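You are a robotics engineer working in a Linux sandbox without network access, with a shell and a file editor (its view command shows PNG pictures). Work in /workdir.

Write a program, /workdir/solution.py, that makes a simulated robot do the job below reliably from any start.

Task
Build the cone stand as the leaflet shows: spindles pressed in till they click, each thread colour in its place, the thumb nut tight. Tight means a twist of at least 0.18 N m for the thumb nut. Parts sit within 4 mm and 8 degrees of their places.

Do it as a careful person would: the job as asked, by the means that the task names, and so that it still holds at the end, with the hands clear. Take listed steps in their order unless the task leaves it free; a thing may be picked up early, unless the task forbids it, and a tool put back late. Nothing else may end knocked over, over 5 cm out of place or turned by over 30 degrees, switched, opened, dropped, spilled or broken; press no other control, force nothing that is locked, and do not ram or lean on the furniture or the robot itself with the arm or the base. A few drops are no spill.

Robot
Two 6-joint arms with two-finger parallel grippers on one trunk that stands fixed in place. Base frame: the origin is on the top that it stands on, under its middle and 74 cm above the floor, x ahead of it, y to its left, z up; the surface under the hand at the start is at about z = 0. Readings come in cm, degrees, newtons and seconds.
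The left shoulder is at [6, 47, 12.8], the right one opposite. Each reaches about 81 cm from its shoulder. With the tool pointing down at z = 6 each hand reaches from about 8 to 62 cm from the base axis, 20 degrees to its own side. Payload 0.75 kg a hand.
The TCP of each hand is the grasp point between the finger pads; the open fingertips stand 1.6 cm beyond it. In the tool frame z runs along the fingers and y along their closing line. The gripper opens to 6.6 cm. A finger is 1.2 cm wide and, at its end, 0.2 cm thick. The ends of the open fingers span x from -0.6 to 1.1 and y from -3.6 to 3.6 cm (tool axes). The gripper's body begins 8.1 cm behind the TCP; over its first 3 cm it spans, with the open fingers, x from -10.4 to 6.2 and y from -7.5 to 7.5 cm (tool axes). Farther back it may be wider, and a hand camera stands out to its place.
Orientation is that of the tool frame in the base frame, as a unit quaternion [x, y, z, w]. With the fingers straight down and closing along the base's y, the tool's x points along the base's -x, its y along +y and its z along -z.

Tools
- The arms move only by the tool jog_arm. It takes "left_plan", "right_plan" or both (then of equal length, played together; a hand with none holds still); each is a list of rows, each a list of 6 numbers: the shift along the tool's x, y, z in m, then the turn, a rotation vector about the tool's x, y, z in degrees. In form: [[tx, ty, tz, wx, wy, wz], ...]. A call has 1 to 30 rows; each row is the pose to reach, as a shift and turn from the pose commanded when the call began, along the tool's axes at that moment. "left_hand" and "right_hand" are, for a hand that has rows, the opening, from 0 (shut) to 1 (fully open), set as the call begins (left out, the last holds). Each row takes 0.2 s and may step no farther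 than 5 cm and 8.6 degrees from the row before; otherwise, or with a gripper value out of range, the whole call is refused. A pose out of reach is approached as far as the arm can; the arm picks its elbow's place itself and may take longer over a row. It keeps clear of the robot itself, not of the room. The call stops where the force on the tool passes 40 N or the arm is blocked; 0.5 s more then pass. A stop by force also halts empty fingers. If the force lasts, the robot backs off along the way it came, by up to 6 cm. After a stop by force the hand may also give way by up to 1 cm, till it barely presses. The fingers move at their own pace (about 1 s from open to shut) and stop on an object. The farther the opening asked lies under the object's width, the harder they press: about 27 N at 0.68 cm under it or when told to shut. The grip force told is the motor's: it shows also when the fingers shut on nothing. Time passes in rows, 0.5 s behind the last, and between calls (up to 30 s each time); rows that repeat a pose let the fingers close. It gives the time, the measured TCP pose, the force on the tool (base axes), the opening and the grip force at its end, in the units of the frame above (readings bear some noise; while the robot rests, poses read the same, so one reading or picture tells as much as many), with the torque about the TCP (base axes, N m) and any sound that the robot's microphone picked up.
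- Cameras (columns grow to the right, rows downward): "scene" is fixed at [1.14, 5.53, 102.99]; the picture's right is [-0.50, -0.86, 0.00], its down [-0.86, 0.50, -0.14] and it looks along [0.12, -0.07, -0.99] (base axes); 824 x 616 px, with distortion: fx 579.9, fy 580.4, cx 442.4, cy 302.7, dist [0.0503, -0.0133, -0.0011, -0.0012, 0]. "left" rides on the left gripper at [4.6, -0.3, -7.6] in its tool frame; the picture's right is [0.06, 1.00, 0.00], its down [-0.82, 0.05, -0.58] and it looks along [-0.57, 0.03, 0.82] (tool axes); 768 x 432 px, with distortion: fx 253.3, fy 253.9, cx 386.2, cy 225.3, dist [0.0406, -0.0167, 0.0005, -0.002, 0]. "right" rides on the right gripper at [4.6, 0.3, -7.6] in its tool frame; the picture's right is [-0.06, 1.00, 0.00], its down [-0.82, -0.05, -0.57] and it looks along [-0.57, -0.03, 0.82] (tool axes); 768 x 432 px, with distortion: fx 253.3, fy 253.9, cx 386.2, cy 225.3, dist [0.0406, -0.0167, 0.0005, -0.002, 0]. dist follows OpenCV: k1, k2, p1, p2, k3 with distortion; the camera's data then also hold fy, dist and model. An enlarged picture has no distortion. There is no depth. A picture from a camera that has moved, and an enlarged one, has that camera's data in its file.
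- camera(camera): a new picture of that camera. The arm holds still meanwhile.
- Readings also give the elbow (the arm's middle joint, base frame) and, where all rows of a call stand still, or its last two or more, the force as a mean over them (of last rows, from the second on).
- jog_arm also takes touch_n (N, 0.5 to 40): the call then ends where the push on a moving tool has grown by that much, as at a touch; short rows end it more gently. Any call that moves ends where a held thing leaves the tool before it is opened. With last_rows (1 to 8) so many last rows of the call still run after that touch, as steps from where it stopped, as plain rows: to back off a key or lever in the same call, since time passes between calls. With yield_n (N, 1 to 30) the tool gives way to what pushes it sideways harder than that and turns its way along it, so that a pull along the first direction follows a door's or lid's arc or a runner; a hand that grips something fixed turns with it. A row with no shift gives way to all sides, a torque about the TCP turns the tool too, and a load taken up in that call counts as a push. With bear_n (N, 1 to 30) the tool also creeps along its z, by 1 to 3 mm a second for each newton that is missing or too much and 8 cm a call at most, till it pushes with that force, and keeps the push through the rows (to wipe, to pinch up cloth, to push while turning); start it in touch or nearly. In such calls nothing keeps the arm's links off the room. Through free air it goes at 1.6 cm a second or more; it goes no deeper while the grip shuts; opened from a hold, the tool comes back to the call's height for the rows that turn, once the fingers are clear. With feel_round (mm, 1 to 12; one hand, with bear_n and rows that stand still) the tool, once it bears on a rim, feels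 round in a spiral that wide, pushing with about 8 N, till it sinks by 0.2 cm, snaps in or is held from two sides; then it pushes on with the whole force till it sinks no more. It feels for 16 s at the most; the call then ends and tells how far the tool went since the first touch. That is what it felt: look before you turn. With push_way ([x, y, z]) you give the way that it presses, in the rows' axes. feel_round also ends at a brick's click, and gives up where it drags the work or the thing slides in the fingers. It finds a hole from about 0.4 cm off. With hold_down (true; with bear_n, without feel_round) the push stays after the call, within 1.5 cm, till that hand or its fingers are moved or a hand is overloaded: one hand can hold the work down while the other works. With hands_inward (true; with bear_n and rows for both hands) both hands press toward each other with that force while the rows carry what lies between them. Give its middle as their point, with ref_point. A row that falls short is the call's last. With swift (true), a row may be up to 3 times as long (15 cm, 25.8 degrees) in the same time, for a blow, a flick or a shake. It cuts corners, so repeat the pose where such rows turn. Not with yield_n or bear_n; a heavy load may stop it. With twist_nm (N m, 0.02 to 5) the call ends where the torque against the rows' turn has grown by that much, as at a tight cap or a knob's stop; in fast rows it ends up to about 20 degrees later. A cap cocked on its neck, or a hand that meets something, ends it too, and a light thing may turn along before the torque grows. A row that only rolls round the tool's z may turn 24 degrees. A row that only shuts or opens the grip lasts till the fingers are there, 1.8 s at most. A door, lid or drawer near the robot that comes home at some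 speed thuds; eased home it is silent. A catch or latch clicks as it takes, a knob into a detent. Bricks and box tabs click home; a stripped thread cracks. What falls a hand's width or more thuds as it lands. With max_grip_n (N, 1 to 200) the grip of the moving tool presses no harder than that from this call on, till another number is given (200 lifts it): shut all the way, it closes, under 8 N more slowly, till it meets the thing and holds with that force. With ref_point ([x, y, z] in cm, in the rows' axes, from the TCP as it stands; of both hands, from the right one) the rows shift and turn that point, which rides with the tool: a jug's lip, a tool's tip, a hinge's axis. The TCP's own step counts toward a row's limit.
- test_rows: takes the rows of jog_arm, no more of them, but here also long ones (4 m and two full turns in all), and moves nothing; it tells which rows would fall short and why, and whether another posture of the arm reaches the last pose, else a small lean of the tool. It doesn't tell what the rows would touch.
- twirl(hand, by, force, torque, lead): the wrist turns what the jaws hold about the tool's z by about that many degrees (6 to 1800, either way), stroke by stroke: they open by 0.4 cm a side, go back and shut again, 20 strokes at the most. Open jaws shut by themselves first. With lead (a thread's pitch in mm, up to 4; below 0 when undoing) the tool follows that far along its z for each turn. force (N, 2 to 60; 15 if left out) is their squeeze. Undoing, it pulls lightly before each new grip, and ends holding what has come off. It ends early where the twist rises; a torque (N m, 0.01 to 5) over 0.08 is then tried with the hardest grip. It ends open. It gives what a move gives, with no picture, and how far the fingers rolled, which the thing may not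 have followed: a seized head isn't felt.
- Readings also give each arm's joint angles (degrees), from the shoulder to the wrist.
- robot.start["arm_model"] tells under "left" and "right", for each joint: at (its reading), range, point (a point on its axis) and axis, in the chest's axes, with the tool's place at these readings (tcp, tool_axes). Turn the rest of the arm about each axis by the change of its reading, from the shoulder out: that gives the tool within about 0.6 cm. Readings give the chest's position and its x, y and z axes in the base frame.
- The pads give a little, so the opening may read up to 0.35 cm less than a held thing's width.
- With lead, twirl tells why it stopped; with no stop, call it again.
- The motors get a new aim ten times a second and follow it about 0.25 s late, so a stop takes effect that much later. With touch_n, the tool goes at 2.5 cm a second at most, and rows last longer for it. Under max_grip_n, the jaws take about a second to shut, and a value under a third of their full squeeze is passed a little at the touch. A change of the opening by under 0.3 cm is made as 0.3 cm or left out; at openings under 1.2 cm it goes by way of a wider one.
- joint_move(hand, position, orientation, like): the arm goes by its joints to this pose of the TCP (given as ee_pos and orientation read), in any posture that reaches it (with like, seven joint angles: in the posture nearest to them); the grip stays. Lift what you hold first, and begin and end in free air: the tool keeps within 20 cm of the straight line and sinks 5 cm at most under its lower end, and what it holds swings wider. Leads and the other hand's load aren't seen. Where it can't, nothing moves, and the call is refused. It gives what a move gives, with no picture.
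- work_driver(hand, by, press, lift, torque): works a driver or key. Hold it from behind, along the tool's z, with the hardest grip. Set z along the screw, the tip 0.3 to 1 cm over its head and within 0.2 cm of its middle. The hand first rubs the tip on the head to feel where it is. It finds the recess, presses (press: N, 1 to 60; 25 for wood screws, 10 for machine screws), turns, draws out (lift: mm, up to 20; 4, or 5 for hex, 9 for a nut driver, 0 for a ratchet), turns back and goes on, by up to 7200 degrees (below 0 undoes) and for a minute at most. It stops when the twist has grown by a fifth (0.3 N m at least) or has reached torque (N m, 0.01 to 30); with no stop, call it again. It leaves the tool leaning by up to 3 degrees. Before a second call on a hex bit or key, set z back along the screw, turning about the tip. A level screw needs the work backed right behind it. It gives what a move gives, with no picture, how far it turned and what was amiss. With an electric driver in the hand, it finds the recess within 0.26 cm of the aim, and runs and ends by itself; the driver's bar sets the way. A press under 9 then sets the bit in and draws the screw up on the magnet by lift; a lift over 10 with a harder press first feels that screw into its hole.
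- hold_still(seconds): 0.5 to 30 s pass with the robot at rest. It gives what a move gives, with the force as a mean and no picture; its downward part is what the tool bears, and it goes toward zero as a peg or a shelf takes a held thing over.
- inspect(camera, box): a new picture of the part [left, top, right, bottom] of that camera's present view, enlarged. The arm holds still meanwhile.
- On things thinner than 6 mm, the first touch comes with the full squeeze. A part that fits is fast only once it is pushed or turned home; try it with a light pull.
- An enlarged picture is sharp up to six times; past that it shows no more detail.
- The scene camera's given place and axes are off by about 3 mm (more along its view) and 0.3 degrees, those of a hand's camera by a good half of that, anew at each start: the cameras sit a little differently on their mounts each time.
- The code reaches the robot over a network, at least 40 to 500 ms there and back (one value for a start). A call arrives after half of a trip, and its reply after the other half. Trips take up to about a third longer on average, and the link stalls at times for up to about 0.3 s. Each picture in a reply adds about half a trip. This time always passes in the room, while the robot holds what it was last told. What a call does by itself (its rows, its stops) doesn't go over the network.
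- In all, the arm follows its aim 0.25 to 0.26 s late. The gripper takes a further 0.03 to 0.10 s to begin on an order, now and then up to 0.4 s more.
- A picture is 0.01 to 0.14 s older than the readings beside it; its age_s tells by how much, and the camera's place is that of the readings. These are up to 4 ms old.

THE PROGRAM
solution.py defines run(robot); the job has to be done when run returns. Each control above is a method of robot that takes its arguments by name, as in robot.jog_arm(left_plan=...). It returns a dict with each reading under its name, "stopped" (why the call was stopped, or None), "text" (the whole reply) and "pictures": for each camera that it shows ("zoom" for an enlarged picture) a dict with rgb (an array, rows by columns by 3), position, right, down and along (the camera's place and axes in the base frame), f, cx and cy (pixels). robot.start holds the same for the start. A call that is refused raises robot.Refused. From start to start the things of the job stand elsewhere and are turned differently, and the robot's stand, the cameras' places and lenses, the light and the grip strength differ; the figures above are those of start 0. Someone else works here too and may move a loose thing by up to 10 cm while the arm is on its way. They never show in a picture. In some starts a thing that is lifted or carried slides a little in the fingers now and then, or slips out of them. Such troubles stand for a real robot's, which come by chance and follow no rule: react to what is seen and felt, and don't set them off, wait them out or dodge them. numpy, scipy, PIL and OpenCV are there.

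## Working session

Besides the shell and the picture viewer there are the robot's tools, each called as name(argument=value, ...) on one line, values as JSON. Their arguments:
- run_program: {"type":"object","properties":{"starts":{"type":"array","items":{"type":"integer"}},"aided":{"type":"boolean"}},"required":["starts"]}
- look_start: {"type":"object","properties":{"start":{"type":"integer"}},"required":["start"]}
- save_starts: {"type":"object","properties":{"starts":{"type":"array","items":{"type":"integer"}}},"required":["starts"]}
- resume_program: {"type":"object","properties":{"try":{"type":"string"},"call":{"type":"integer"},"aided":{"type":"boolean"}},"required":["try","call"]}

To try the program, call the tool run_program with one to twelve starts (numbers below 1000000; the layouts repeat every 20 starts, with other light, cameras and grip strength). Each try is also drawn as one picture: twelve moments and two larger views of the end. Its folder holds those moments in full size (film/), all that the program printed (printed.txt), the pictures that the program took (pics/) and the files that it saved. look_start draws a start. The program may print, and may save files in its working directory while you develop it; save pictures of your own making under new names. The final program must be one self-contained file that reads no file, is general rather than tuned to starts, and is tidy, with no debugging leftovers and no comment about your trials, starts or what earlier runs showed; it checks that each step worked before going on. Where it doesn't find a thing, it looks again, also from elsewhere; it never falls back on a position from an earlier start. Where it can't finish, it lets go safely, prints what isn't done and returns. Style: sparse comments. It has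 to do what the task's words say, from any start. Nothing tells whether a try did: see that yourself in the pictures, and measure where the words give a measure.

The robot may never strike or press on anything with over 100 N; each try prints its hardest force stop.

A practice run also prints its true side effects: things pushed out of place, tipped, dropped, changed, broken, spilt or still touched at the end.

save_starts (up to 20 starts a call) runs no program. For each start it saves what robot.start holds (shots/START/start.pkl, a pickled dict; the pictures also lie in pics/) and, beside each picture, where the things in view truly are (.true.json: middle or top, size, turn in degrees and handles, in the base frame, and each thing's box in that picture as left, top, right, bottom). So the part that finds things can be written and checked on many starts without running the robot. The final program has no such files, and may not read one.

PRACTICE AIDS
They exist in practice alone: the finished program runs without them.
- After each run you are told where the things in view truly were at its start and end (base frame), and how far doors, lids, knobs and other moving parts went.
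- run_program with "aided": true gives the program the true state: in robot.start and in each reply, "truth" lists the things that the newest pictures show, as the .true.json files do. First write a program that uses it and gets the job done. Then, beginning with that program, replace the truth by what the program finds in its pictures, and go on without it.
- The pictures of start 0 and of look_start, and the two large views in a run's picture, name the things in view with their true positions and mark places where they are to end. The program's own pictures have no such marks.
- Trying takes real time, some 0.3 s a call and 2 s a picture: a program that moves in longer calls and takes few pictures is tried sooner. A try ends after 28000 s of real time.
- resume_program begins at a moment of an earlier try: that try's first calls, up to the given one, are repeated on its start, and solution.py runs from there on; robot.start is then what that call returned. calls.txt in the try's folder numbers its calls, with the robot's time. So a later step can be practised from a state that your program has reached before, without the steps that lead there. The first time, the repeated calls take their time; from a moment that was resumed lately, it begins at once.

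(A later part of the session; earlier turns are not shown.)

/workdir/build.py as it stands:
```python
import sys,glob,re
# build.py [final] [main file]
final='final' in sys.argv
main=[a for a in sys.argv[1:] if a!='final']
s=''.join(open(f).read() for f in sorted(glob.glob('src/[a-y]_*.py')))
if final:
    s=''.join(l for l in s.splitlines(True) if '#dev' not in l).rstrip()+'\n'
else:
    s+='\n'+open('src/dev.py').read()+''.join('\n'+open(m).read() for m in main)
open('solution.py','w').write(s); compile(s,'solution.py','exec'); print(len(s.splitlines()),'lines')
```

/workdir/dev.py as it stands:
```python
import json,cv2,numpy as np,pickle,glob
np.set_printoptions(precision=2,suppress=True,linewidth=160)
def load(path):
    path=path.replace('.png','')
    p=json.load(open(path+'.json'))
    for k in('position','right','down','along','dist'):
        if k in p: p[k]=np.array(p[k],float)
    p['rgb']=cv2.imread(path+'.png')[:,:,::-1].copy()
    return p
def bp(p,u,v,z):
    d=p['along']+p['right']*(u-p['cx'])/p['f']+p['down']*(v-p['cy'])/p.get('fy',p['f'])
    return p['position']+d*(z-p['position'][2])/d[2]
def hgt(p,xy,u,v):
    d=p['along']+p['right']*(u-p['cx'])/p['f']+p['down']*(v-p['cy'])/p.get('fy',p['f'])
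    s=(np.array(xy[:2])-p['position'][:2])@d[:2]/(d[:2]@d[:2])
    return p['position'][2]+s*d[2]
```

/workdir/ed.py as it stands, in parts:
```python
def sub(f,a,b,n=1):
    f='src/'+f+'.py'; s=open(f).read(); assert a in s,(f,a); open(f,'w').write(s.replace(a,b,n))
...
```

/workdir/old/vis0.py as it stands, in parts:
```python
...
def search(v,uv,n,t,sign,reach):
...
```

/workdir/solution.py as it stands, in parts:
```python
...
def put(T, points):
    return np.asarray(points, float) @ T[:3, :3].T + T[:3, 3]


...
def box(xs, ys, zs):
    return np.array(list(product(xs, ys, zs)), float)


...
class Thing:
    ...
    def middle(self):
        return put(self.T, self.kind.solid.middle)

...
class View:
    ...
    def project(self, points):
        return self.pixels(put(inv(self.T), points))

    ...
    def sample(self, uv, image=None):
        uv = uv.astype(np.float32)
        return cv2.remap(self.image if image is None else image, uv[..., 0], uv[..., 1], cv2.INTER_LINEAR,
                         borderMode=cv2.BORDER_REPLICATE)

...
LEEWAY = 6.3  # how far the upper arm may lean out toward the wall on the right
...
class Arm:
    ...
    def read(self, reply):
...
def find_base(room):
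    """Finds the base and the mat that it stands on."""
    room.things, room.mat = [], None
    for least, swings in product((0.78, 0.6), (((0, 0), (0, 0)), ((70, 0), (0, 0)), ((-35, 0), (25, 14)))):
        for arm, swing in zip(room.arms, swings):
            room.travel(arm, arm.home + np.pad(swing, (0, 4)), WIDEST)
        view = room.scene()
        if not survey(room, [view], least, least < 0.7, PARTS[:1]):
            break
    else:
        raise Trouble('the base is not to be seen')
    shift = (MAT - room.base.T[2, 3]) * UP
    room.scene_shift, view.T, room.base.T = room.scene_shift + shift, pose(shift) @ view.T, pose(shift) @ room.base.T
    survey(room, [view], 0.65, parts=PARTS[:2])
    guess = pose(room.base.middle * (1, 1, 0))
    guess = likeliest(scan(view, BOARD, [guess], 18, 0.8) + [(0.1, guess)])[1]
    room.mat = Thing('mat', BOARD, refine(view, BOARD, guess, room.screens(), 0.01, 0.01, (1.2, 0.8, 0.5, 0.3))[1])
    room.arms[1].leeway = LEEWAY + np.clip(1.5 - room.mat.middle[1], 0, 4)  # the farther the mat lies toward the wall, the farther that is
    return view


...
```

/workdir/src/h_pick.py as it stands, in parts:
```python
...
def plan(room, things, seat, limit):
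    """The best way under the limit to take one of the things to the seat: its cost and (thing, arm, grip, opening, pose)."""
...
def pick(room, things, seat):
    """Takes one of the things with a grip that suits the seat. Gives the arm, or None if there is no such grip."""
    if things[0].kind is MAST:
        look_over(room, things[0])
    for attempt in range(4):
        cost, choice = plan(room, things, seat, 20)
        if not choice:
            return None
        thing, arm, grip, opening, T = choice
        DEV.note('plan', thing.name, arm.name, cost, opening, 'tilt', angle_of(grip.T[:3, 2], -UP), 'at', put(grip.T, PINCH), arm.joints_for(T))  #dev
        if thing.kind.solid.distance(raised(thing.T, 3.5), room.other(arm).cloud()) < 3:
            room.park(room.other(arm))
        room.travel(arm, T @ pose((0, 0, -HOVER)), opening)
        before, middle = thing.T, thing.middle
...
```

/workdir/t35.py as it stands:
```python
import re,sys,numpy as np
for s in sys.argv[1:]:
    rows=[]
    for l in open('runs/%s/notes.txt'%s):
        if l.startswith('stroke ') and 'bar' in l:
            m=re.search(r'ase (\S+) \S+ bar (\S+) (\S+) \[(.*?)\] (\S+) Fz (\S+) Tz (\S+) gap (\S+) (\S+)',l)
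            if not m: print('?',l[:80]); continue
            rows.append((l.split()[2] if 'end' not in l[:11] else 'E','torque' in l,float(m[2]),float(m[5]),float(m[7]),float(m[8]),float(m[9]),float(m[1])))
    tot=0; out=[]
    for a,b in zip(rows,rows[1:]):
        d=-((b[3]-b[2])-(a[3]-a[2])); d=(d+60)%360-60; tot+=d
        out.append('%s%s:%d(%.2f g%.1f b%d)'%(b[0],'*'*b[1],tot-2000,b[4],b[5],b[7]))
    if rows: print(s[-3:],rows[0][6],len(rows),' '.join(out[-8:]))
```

```bash
cd /workdir; ls runs/025_start232 | head -30; tail -30 runs/025_start232/printed.txt; python3 -m pyflakes solution.py 2>&1 | head
```

```text
cal.pkl
calls.txt
f001_spindle_0.jpg
f002_gaugespindle_0.jpg
f002_gaugespindle_1.jpg
f003_gaugespindle_0.jpg
f003_gaugespindle_1.jpg
f004_gaugespindle_0.jpg
f004_gaugespindle_1.jpg
f005_spindle_0.jpg
f006_gaugespindle_0.jpg
f006_gaugespindle_1.jpg
f007_gaugespindle_0.jpg
f007_gaugespindle_1.jpg
f008_gaugespindle_0.jpg
f008_gaugespindle_1.jpg
f009_spindle_0.jpg
f010_gaugespindle_0.jpg
f010_gaugespindle_1.jpg
f011_gaugespindle_0.jpg
f011_gaugespindle_1.jpg
f012_gaugespindle_0.jpg
f012_gaugespindle_1.jpg
f013_foampad_0.jpg
f014_gaugefoampad_0.jpg
f014_gaugefoampad_1.jpg
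f015_gaugefoampad_0.jpg
f015_gaugefoampad_1.jpg
f016_gaugefoampad_0.jpg
f016_gaugefoampad_1.jpg
The cone stand is built.
python3.13: No module named pyflakes
```

```bash
cd /workdir; grep -nE '^(stroke|TROUBLE)' runs/025_start232/notes.txt | tail -52 | cut -c1-230
```

```text
336:TROUBLE Lost('the blue cone is not where it was') call 457
380:TROUBLE Lost('the blue cone is not where it was') call 490
499:TROUBLE Trouble('the guide bar does not go onto the tenon') call 715
546:strokes right 50. 110 0
558:stroke 0 0 63 row 18): the torque grew by the  ase -89. 0 bar -88. 4 [39.4, -0.7, 25.6] 100. Fz 2.4 Tz -0.03 gap 2.42 33.1
566:stroke 1 0 63 row 17): the torque grew by the  ase -89. 0 bar -89. 5 [38.8, -0.6, 25.6] 37. Fz -0.2 Tz -0.01 gap 2.42 33.1
575:stroke 2 0 63 row 18): the torque grew by the  ase -89. 0 bar -88. 5 [39.0, -0.6, 25.6] -26. Fz 2.2 Tz -0.02 gap 2.42 32.8
584:stroke 3 0 63 row 18): the torque grew by the  ase -89. 0 bar -88. 4 [39.1, -0.7, 25.6] -91. Fz 1.2 Tz -0.05 gap 2.42 33.1
593:stroke 4 0 63 row 19): the torque grew by the  ase -89. 0 bar -89. 4 [39.2, -0.8, 25.6] -155. Fz 1.9 Tz -0.07 gap 2.42 32.5
601:stroke 5 0 67 row 18): the torque grew by the  ase -89. 0 bar -89. 5 [39.0, -0.8, 25.5] 139. Fz 2.5 Tz 0.01 gap 2.45 32.8
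610:stroke 6 0 63 row 19): the torque grew by the  ase -89. 0 bar -88. 4 [39.2, -0.6, 25.5] 73. Fz 4.6 Tz -0.02 gap 2.45 32.9
618:stroke 7 0 63 row 18): the torque grew by the  ase -89. 0 bar -88. 4 [39.1, -0.7, 25.5] 7. Fz 2.4 Tz -0.07 gap 2.42 33.1
627:stroke 8 0 63 row 17): the torque grew by the  ase -89. 0 bar -88. 5 [38.8, -0.7, 25.5] -58. Fz 1.4 Tz -0.1 gap 2.42 32.9
634:stroke 9 0 63 row 18): the torque grew by the  ase -89. 0 bar -89. 5 [38.9, -0.8, 25.5] -122. Fz 1.7 Tz 0. gap 2.42 33.
642:stroke 10 0 63 row 19): the torque grew by the  ase -89. 0 bar -89. 5 [38.8, -0.8, 25.5] 173. Fz 1.8 Tz -0.09 gap 2.42 33.4
651:stroke 11 0 67 row 19): the torque grew by the  ase -89. 0 bar -89. 5 [39.0, -0.8, 25.4] 106. Fz 3.2 Tz -0.05 gap 2.48 32.7
660:stroke 12 0 63 row 19): the torque grew by the  ase -89. 0 bar -89. 5 [39.0, -0.8, 25.4] 40. Fz 3.5 Tz -0.09 gap 2.45 33.2
668:stroke 13 0 67 row 19): the torque grew by the  ase -89. 0 bar -89. 5 [39.0, -0.8, 25.4] -27. Fz 2.9 Tz -0.02 gap 2.42 33.1
677:stroke 14 0 63 row 19): the torque grew by the  ase -89. 0 bar -89. 5 [38.9, -0.8, 25.4] -93. Fz 3.2 Tz -0.07 gap 2.42 33.
686:stroke 15 0 67 row 19): the torque grew by the  ase -89. 0 bar -89. 5 [38.9, -0.8, 25.4] -159. Fz 3.3 Tz 0. gap 2.42 32.7
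695:stroke 16 0 67 row 19): the torque grew by the  ase -89. 0 bar -89. 5 [38.9, -0.8, 25.3] 134. Fz 3.6 Tz -0.09 gap 2.45 33.1
703:stroke 17 1 40 None ase -89. 0 bar -89. 5 [38.7, -0.6, 25.3] 93. Fz 3.7 Tz 0.06 gap 2.42 33.5
706:stroke 18 2 40 None ase -89. 0 bar -89. 5 [38.7, -0.6, 25.3] 53. Fz 1.8 Tz 0.09 gap 2.42 33.1
709:stroke 19 3 40 None ase -89. 0 bar -90. 5 [38.8, -0.7, 25.3] 14. Fz 2.3 Tz 0.11 gap 2.48 32.9
715:stroke 20 0 67 row 19): the torque grew by the  ase -89. 0 bar -89. 5 [38.9, -0.8, 25.3] -55. Fz 1.9 Tz -0.06 gap 2.42 33.4
723:stroke 21 1 40 None ase -89. 0 bar -89. 6 [38.6, -0.7, 25.3] -96. Fz 1.9 Tz 0.09 gap 2.42 33.3
725:stroke 22 2 40 None ase -89. 0 bar -89. 5 [38.6, -0.6, 25.3] -135. Fz 1.8 Tz 0.08 gap 2.48 33.
727:stroke 23 3 40 None ase -89. 0 bar -89. 5 [38.7, -0.6, 25.3] -175. Fz 1.4 Tz 0.07 gap 2.45 33.1
734:stroke 24 0 67 row 19): the torque grew by the  ase -89. 0 bar -88. 5 [38.9, -0.7, 25.2] 119. Fz 1.4 Tz -0.01 gap 2.42 33.3
742:stroke 25 1 40 None ase -89. 0 bar -89. 5 [38.7, -0.6, 25.2] 78. Fz 3.5 Tz 0.08 gap 2.45 32.9
746:stroke 26 2 40 None ase -89. 0 bar -89. 5 [38.7, -0.7, 25.2] 38. Fz 4. Tz 0.09 gap 2.45 33.2
750:stroke 27 3 40 None ase -89. 0 bar -90. 5 [38.8, -0.7, 25.2] -1. Fz 2.1 Tz 0.11 gap 2.42 32.7
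756:stroke 28 0 67 row 18): the torque grew by the  ase -89. 0 bar -89. 5 [38.8, -0.9, 25.2] -67. Fz 1.3 Tz -0.01 gap 2.42 33.2
764:stroke 29 1 40 None ase -89. 0 bar -89. 6 [38.6, -0.7, 25.2] -108. Fz 1.7 Tz 0.08 gap 2.45 32.7
766:stroke 30 2 40 None ase -89. 0 bar -89. 5 [38.7, -0.7, 25.2] -147. Fz 2.5 Tz 0.08 gap 2.42 33.1
768:stroke 31 3 40 None ase -89. 0 bar -89. 5 [38.7, -0.6, 25.2] 173. Fz 2.6 Tz 0.08 gap 2.42 32.4
775:stroke 32 0 67 row 19): the torque grew by the  ase -89. 0 bar -88. 3 [39.1, -0.7, 25.1] 106. Fz 4.6 Tz -0.02 gap 2.45 33.
783:stroke 33 1 40 None ase -89. 0 bar -90. 4 [38.7, -0.4, 25.1] 64. Fz 2.1 Tz 0.07 gap 2.42 32.9
785:stroke 34 2 40 None ase -89. 0 bar -89. 3 [38.7, -0.4, 25.1] 24. Fz 0.7 Tz 0.08 gap 2.42 33.1
787:stroke 35 3 40 None ase -89. 0 bar -90. 3 [38.8, -0.5, 25.1] -16. Fz 2.1 Tz 0.08 gap 2.45 32.6
793:stroke 36 0 67 row 19): the torque grew by the  ase -89. 0 bar -88. 2 [39.0, -0.7, 25.1] -83. Fz 3.2 Tz -0.05 gap 2.42 33.1
801:stroke 37 1 40 None ase -89. 0 bar -90. 2 [38.8, -0.5, 25.1] -124. Fz 4.2 Tz 0.09 gap 2.42 33.3
804:stroke 38 2 40 None ase -89. 0 bar -90. 1 [38.7, -0.6, 25.1] -164. Fz 2.7 Tz 0.1 gap 2.45 32.8
806:stroke 39 3 40 None ase -89. 0 bar -91. 1 [38.7, -0.5, 25.1] 157. Fz 2.1 Tz 0.18 gap 2.45 33.
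813:stroke 40 0 8 row 3 : the torque grew by the a ase -89. 0 bar -91. 1 [38.8, -0.5, 25.1] 149. Fz -0.8 Tz 0.02 gap 2.42 32.7
814:TROUBLE Trouble('the thumb nut does not get tight') call 1058
815:strokes right 35. 80 20
827:stroke 0 0 8 row 4 : the torque grew by the a ase -89. 0 bar -89. 1 [38.9, -0.6, 25.1] 147. Fz -0.4 Tz -0.06 gap 2.42 33.7
835:stroke 1 1 22 row 7 : the torque grew by the a ase -89. 0 bar -91. 1 [38.8, -0.6, 25.1] 136. Fz -0.5 Tz 0.12 gap 2.42 33.3
839:stroke 2 2 25 row 9 : the torque grew by the a ase -89. 0 bar -90. 0 [39.0, -0.4, 25.1] 132. Fz 0. Tz -0.05 gap 2.42 32.9
844:stroke 3 3 4 row 3 : the torque grew by the a ase -89. 0 bar -91. 1 [38.8, -0.7, 25.1] 131. Fz 0.1 Tz -0.04 gap 2.45 32.5
845:stroke end ase -89. 0 bar -90. 1 [39.0, -0.6, 25.0] 131. Fz -1.6 Tz -0.1 gap 4.37 0.2
```

```bash
cd /workdir; for s in 220 224 234 242 245 246 249 251 253 255 256; do python3 t35.py 025_start$s; done | cut -c1-330; grep -n "stroke" src/i_fit.py | head
```

```text
220 20.9 24 0:-246(0.08 g2.5 b-91) 0:-137(0.11 g2.5 b-91) 0:-28(0.14 g2.4 b-91) 0*:63(-0.05 g2.5 b-91) 1:74(0.32 g2.4 b-91) 2:75(0.19 g2.1 b-91) 3*:75(-0.07 g2.4 b-91) E:75(-0.06 g4.4 b-91)
224 33.2 24 0:-253(0.13 g2.5 b-91) 0:-144(0.07 g2.5 b-91) 0:-34(0.15 g2.4 b-91) 0*:65(-0.09 g2.5 b-91) 1*:82(0.12 g2.4 b-91) 2*:83(0.03 g2.4 b-91) 3*:82(-0.06 g2.4 b-91) E:83(-0.09 g4.4 b-91)
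234 29.8 24 0:-250(0.11 g2.5 b-88) 0:-140(0.14 g2.4 b-88) 0:-30(0.15 g2.5 b-88) 0*:64(-0.16 g2.4 b-88) 1*:79(0.07 g2.4 b-88) 2:81(0.16 g2.2 b-86) 3*:81(-0.06 g2.4 b-86) E:81(-0.02 g4.4 b-86)
242 33.4 27 0*:66(-0.07 g2.5 b-89) 1*:79(0.14 g2.4 b-89) 2:79(-0.01 g0.0 b-92) 0*:79(-0.05 g2.4 b-92) 1*:80(0.08 g2.4 b-92) 2*:80(0.11 g2.4 b-92) 3*:80(0.04 g2.4 b-92) E:80(-0.11 g4.4 b-92)
245 32.8 24 0:-243(0.14 g2.5 b-90) 0:-133(0.14 g2.5 b-90) 0:-23(0.10 g2.4 b-90) 0*:64(-0.14 g2.5 b-90) 1*:74(0.09 g2.5 b-90) 2*:80(-0.20 g2.4 b-90) 3*:80(-0.28 g2.4 b-90) E:80(-0.07 g4.4 b-90)
246 33.3 27 0*:63(-0.06 g2.4 b-90) 1*:79(-0.03 g2.4 b-90) 2:83(-0.05 g0.0 b-90) 0*:83(-0.11 g2.4 b-90) 1*:83(0.07 g2.4 b-90) 2*:84(0.02 g2.4 b-90) 3*:84(-0.05 g2.4 b-90) E:84(-0.08 g4.4 b-90)
249 21.9 24 0:-247(0.14 g2.5 b-90) 0:-138(0.12 g2.4 b-90) 0:-27(0.09 g2.5 b-90) 0*:66(-0.08 g2.4 b-90) 1:70(0.22 g2.4 b-90) 2:72(0.18 g2.4 b-90) 3*:72(-0.20 g2.4 b-90) E:72(-0.04 g4.4 b-90)
251 31.5 27 0*:62(-0.06 g2.4 b-89) 1:79(0.43 g2.4 b-89) 2:79(0.20 g1.9 b-90) 0*:80(-0.04 g2.4 b-90) 1*:80(0.06 g2.4 b-90) 2*:81(-0.07 g2.4 b-90) 3*:81(-0.04 g2.4 b-90) E:82(-0.07 g4.4 b-90)
253 28.2 25 0:-145(0.13 g2.5 b-90) 0:-37(0.09 g2.5 b-90) 0:71(0.22 g2.4 b-90) 0*:77(-0.03 g2.5 b-90) 1:87(0.34 g2.4 b-90) 2*:89(0.08 g2.4 b-90) 3*:89(-0.08 g2.4 b-90) E:89(-0.08 g4.4 b-90)
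255 33.4 24 0:-251(0.10 g2.5 b-90) 0:-144(0.11 g2.5 b-90) 0:-34(0.12 g2.5 b-90) 0*:62(0.07 g2.4 b-90) 1*:77(0.17 g2.5 b-90) 2*:77(-0.01 g2.5 b-90) 3*:77(-0.01 g2.5 b-90) E:77(-0.06 g4.4 b-90)
256 33.2 24 0:-255(0.13 g2.4 b-90) 0:-145(0.11 g2.5 b-90) 0:-38(0.13 g2.4 b-90) 0*:62(-0.11 g2.5 b-90) 1*:83(0.10 g2.4 b-90) 2*:84(-0.03 g2.5 b-90) 3*:84(-0.10 g2.5 b-90) E:83(-0.09 g4.4 b-90)
```

```bash
cd /workdir; cat > t60.py <<'E'
import re,glob,collections
for f in sorted(glob.glob('runs/0[12]*_start*/notes.txt')):
    rows=[]
    for l in open(f):
        m=re.match(r'stroke (\d+) (\d) (\d+) (.*?)ase .*\[(\S+), (\S+), (\S+)\]',l)
        if m: rows.append((int(m[1]),int(m[2]),int(m[3]),'torque' in m[4],float(m[7])))
    if rows:
        zend=rows[-1][4]
        false=[(r[1],r[2]) for r in rows if r[3] and r[4]>zend+0.09]
        print(f[5:-10],'proof',[(r[2],r[3]) for r in rows if r[1]==3][-3:],'false',len(false),collections.Counter(false).most_common(4))
E
python3 t60.py | cut -c1-170
```

```text
023_start202 proof [(7, True)] false 0 []
023_start205 proof [(4, True)] false 0 []
023_start206 proof [(4, True)] false 0 []
023_start211 proof [(11, True)] false 0 []
023_start213 proof [(40, False), (22, True)] false 0 []
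023_start215 proof [(4, True)] false 0 []
023_start216 proof [(4, True)] false 0 []
023_start217 proof [(4, True)] false 0 []
023_start218 proof [(11, True)] false 0 []
024_start223 proof [(40, False), (7, True)] false 30 [((0, 63), 15), ((0, 59), 14), ((0, 51), 1)]
024_start224 proof [(15, True)] false 1 [((1, 15), 1)]
024_start227 proof [(15, True)] false 0 []
024_start228 proof [(4, True)] false 0 []
024_start230 proof [(4, True)] false 1 [((0, 86), 1)]
024_start232 proof [(40, False), (40, False), (7, True)] false 26 [((0, 63), 18), ((0, 59), 7), ((0, 55), 1)]
024_start237 proof [(4, True)] false 2 [((0, 98), 1), ((2, 7), 1)]
024_start238 proof [(11, True)] false 0 []
025_start220 proof [(4, True)] false 0 []
025_start224 proof [(15, True)] false 0 []
025_start232 proof [(40, False), (40, False), (4, True)] false 20 [((0, 63), 12), ((0, 67), 8)]
025_start234 proof [(4, True)] false 2 [((0, 102), 1), ((1, 36), 1)]
025_start242 proof [(7, True)] false 0 []
025_start245 proof [(4, True)] false 0 []
025_start246 proof [(7, True)] false 0 []
025_start249 proof [(4, True)] false 0 []
025_start251 proof [(4, True)] false 0 []
025_start253 proof [(7, True)] false 0 []
025_start255 proof [(7, True)] false 0 []
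025_start256 proof [(4, True)] false 1 [((0, 98), 1)]
```

```bash
cd /workdir; grep -n "stage = stage + 1" -B6 -A8 src/i_fit.py | cut -c1-200; grep -n "def centre_on_stud" -A16 src/j_job.py | cut -c1-200; awk 'length>135{print FILENAME": "FNR": "length}' solution.py
```

```text
260:def centre_on_stud(arm, mast):
261-    """Corrects the hand's place across the bar by where the stud shows, light, in the bar's hole."""
262-    view, bar = arm.look(), arm.held
263-    across, window = np.arange(-0.6, 0.61, 0.02), np.sin(np.linspace(0, np.pi, 33)[1:-1])
264-    hole, rim = (np.log(view.sample(view.project(put(bar.T, box(np.arange(-0.45, 0.46, 0.05), ys, (1.2,)))).reshape(-1, len(ys), 2))[..., 0] + 8)
265-                 for ys in (across, (-0.85, -0.75, 0.75, 0.85)))
266-    light = np.convolve(np.clip(hole - np.median(rim), -0.3, 0.3).mean(0), window / window.sum(), 'valid')
267-    error = put(inv(bar.T) @ mast.T, TENON * UP)[1] - across[15 + light.argmax()]
268-    DEV.note('  stud', across[15 + light.argmax()], 'contrast', np.ptp(light), 'error', error, 'call', DEV.calls)  #dev
269-    if np.ptp(light) > 0.15:
270-        view.T = pose(error * bar.T[:3, 1]) @ view.T
271-        arm.trust(view)
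272-
273-
274-def seat_bar(room, arm, seat):
275-    """Leads the bar over the stud, then onto the tenon, which has hardly any play."""
276-    mast = seat.carrier
solution.py: 247: 137
solution.py: 249: 137
solution.py: 1242: 139
solution.py: 1418: 136
solution.py: 1870: 139
solution.py: 2036: 145
solution.py: 2072: 137
```

```bash
cd /workdir; grep -n "stage = stage + 1" -B8 -A8 src/*.py | cut -c1-220; cat ed.py; cat mk.sh
```

```text
src/j_job.py-58-            raise Trouble('the fingers missed the thumb nut')
src/j_job.py-59-        end = first - 40 if stage else last
src/j_job.py-60-        path = arc(first, end, 4)
src/j_job.py-61-        stopped = arm.play(path + path[-1:], touching=True, twist_nm=TWISTS[stage])
src/j_job.py-62-        angle = first - (first - end) * (norm(np.array(path) - arm.u, axis=1).argmin() + 1) / len(path) if stopped else end
src/j_job.py-63-        DEV.nut(arm, 'stroke %d %d %.0f %s' % (stroke, stage, first - angle, stopped and stopped[11:17] + stopped[29:55]))  #dev
src/j_job.py-64-        if stopped and 'torque' not in stopped or arm.gap < 2:
src/j_job.py-65-            raise Trouble('the fingers slid off the thumb nut')
src/j_job.py:66:        stage = stage + 1 if stopped or stage in (1, 2) else 0
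src/j_job.py-67-        height = max(height - PITCH * (first - angle) / 360, 0)
src/j_job.py-68-        arm.jaws(NUT_OPENING)
src/j_job.py-69-        arm.play(arc(angle, first, 7.5))
src/j_job.py-70-        if stage == len(TWISTS):
src/j_job.py-71-            DEV.nut(arm, 'stroke end')  #dev
src/j_job.py-72-            return arm.slide(arm.tool @ pose((0, 0, -3)), 1.0)
src/j_job.py-73-    raise Trouble('the thumb nut does not get tight')
src/j_job.py-74-
def sub(f,a,b,n=1):
    f='src/'+f+'.py'; s=open(f).read(); assert a in s,(f,a); open(f,'w').write(s.replace(a,b,n))
def cut(f,a,b,new):
    f='src/'+f+'.py'; s=open(f).read(); i=s.index(a); j=s.index(b,i) if b else len(s); open(f,'w').write(s[:i]+new+s[j:])
#!/bin/bash
# mk.sh "0" "117 3:4" ... two at a time
printf '%s\n' "$@" | xargs -P2 -I{} bash -c 'a="{}"; s=${a%% *}; SHOT=$SHOT timeout 540 python3 -u mock.py $a > /tmp/o$s 2>&1'
for a in "$@"; do s=${a%% *}; cut -c1-150 /tmp/o$s | head -12; grep -E 'TROUBLE|CRASH|stopover' /tmp/m$s/notes.txt | cut -c1-150; grep STATE /tmp/m$s/notes.txt | tail -1; done
```

```bash
cd /workdir; python3 - <<'E'
from ed import *
sub('j_job',"""        stage = stage + 1 if stopped or stage in (1, 2) else 0
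""","""        stands = stopped and (stage == 0 or first - angle < 26)
        stage = stage + 1 if stands or stage in (1, 2) else 0
""")
sub('j_job',"""    hole, rim = (np.log(view.sample(view.project(put(bar.T, box(np.arange(-0.45, 0.46, 0.05), ys, (1.2,)))).reshape(-1, len(ys), 2))[..., 0] + 8)
                 for ys in (across, (-0.85, -0.75, 0.75, 0.85)))
""","""
    def shades(ys):
        uv = view.project(put(bar.T, box(np.arange(-0.45, 0.46, 0.05), ys, (1.2,))))
        return np.log(view.sample(uv.reshape(-1, len(ys), 2))[..., 0] + 8)

    hole, rim = shades(across), shades((-0.85, -0.75, 0.75, 0.85))
""")
sub('j_job',"""    room.arms[1].leeway = LEEWAY + np.clip(1.5 - room.mat.middle[1], 0, 4)  # the farther the mat lies toward the wall, the farther that is
""","""    room.arms[1].leeway = LEEWAY + np.clip(1.5 - room.mat.middle[1], 0, 4)  # the wall keeps its distance from the mat
""")
E
python3 build.py final; python3 - <<'E'
import ast,re,builtins
src=open('/workdir/solution.py').read(); tree=ast.parse(src)
names=[n for n in ast.walk(tree) if isinstance(n,ast.Name)]
loads={n.id for n in names if isinstance(n.ctx,ast.Load)}; attrs={n.attr for n in ast.walk(tree) if isinstance(n,ast.Attribute) and isinstance(n.ctx,ast.Load)}
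stores={n.id for n in names if isinstance(n.ctx,ast.Store)}
defs={n.name for n in ast.walk(tree) if isinstance(n,(ast.FunctionDef,ast.ClassDef))}
args={a.arg for n in ast.walk(tree) if isinstance(n,ast.arguments) for a in n.args+n.kwonlyargs+[x for x in (n.vararg,n.kwarg) if x]}
imps={(a.asname or a.name) for n in ast.walk(tree) if isinstance(n,(ast.Import,ast.ImportFrom)) for a in n.names}
exc={n.name for n in ast.walk(tree) if isinstance(n,ast.ExceptHandler) and n.name}
print('unused',(stores|defs|imps)-loads-attrs)
print('undefined',loads-stores-defs-args-imps-exc-set(dir(builtins)))
print('attr stored, never read',{n.attr for n in ast.walk(tree) if isinstance(n,ast.Attribute) and isinstance(n.ctx,ast.Store)}-attrs)
for f in ast.walk(tree):
    if isinstance(f,ast.FunctionDef):
        L={n.id for n in ast.walk(f) if isinstance(n,ast.Name) and isinstance(n.ctx,ast.Load)}
        S={n.id for n in ast.walk(f) if isinstance(n,ast.Name) and isinstance(n.ctx,ast.Store)}|{a.arg for a in f.args.args}
        if S-L-{'_','self'}: print(f.name,S-L-{'_','self'})
print([l for l in src.splitlines() if re.search(r'DEV|truth|open\(|pickle|import os|#dev',l)])
E
grep -n "print(" solution.py
```

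```text
2126 lines
unused {'_'}
undefined set()
attr stored, never read set()
pick {'cost'}
[]
2123:        print('The cone stand is built.')
2125:        print('Stopped: %s. Not done: %s.' % (trouble, ', '.join(to_do)))
```

```bash
cd /workdir; grep -n "cost, choice = plan" -A6 src/h_pick.py | cut -c1-200; python3 - <<'E'
from ed import *
import re
s=open('src/h_pick.py').read()
i=s.index("        cost, choice = plan(room, things, seat, 20)")
j=s.index("def ",i) if "def " in s[i:] else len(s)
body=s[i:j].replace("cost, choice = plan","_, choice = plan")
body='\n'.join(re.sub(r'\bcost\b(?=[,)])','_',l) if '#dev' in l else l for l in body.split('\n'))
open('src/h_pick.py','w').write(s[:i]+body+s[j:])
E
grep -n "_, choice = plan" -A6 src/h_pick.py | cut -c1-200; python3 build.py final; python3 -c "import solution"; cp -r src old/src_026; cp solution.py old/final_026.py
```

```text
262:        cost, choice = plan(room, things, seat, 20)
263-        if not choice:
264-            return None
265-        thing, arm, grip, opening, T = choice
266-        DEV.note('plan', thing.name, arm.name, cost, opening, 'tilt', angle_of(grip.T[:3, 2], -UP), 'at', put(grip.T, PINCH), arm.joints_for(T))  #dev
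267-        if thing.kind.solid.distance(raised(thing.T, 3.5), room.other(arm).cloud()) < 3:
268-            room.park(room.other(arm))
262:        _, choice = plan(room, things, seat, 20)
263-        if not choice:
264-            return None
265-        thing, arm, grip, opening, T = choice
266-        DEV.note('plan', thing.name, arm.name, _, opening, 'tilt', angle_of(grip.T[:3, 2], -UP), 'at', put(grip.T, PINCH), arm.joints_for(T))  #dev
267-        if thing.kind.solid.distance(raised(thing.T, 3.5), room.other(arm).cloud()) < 3:
268-            room.park(room.other(arm))
2126 lines
```

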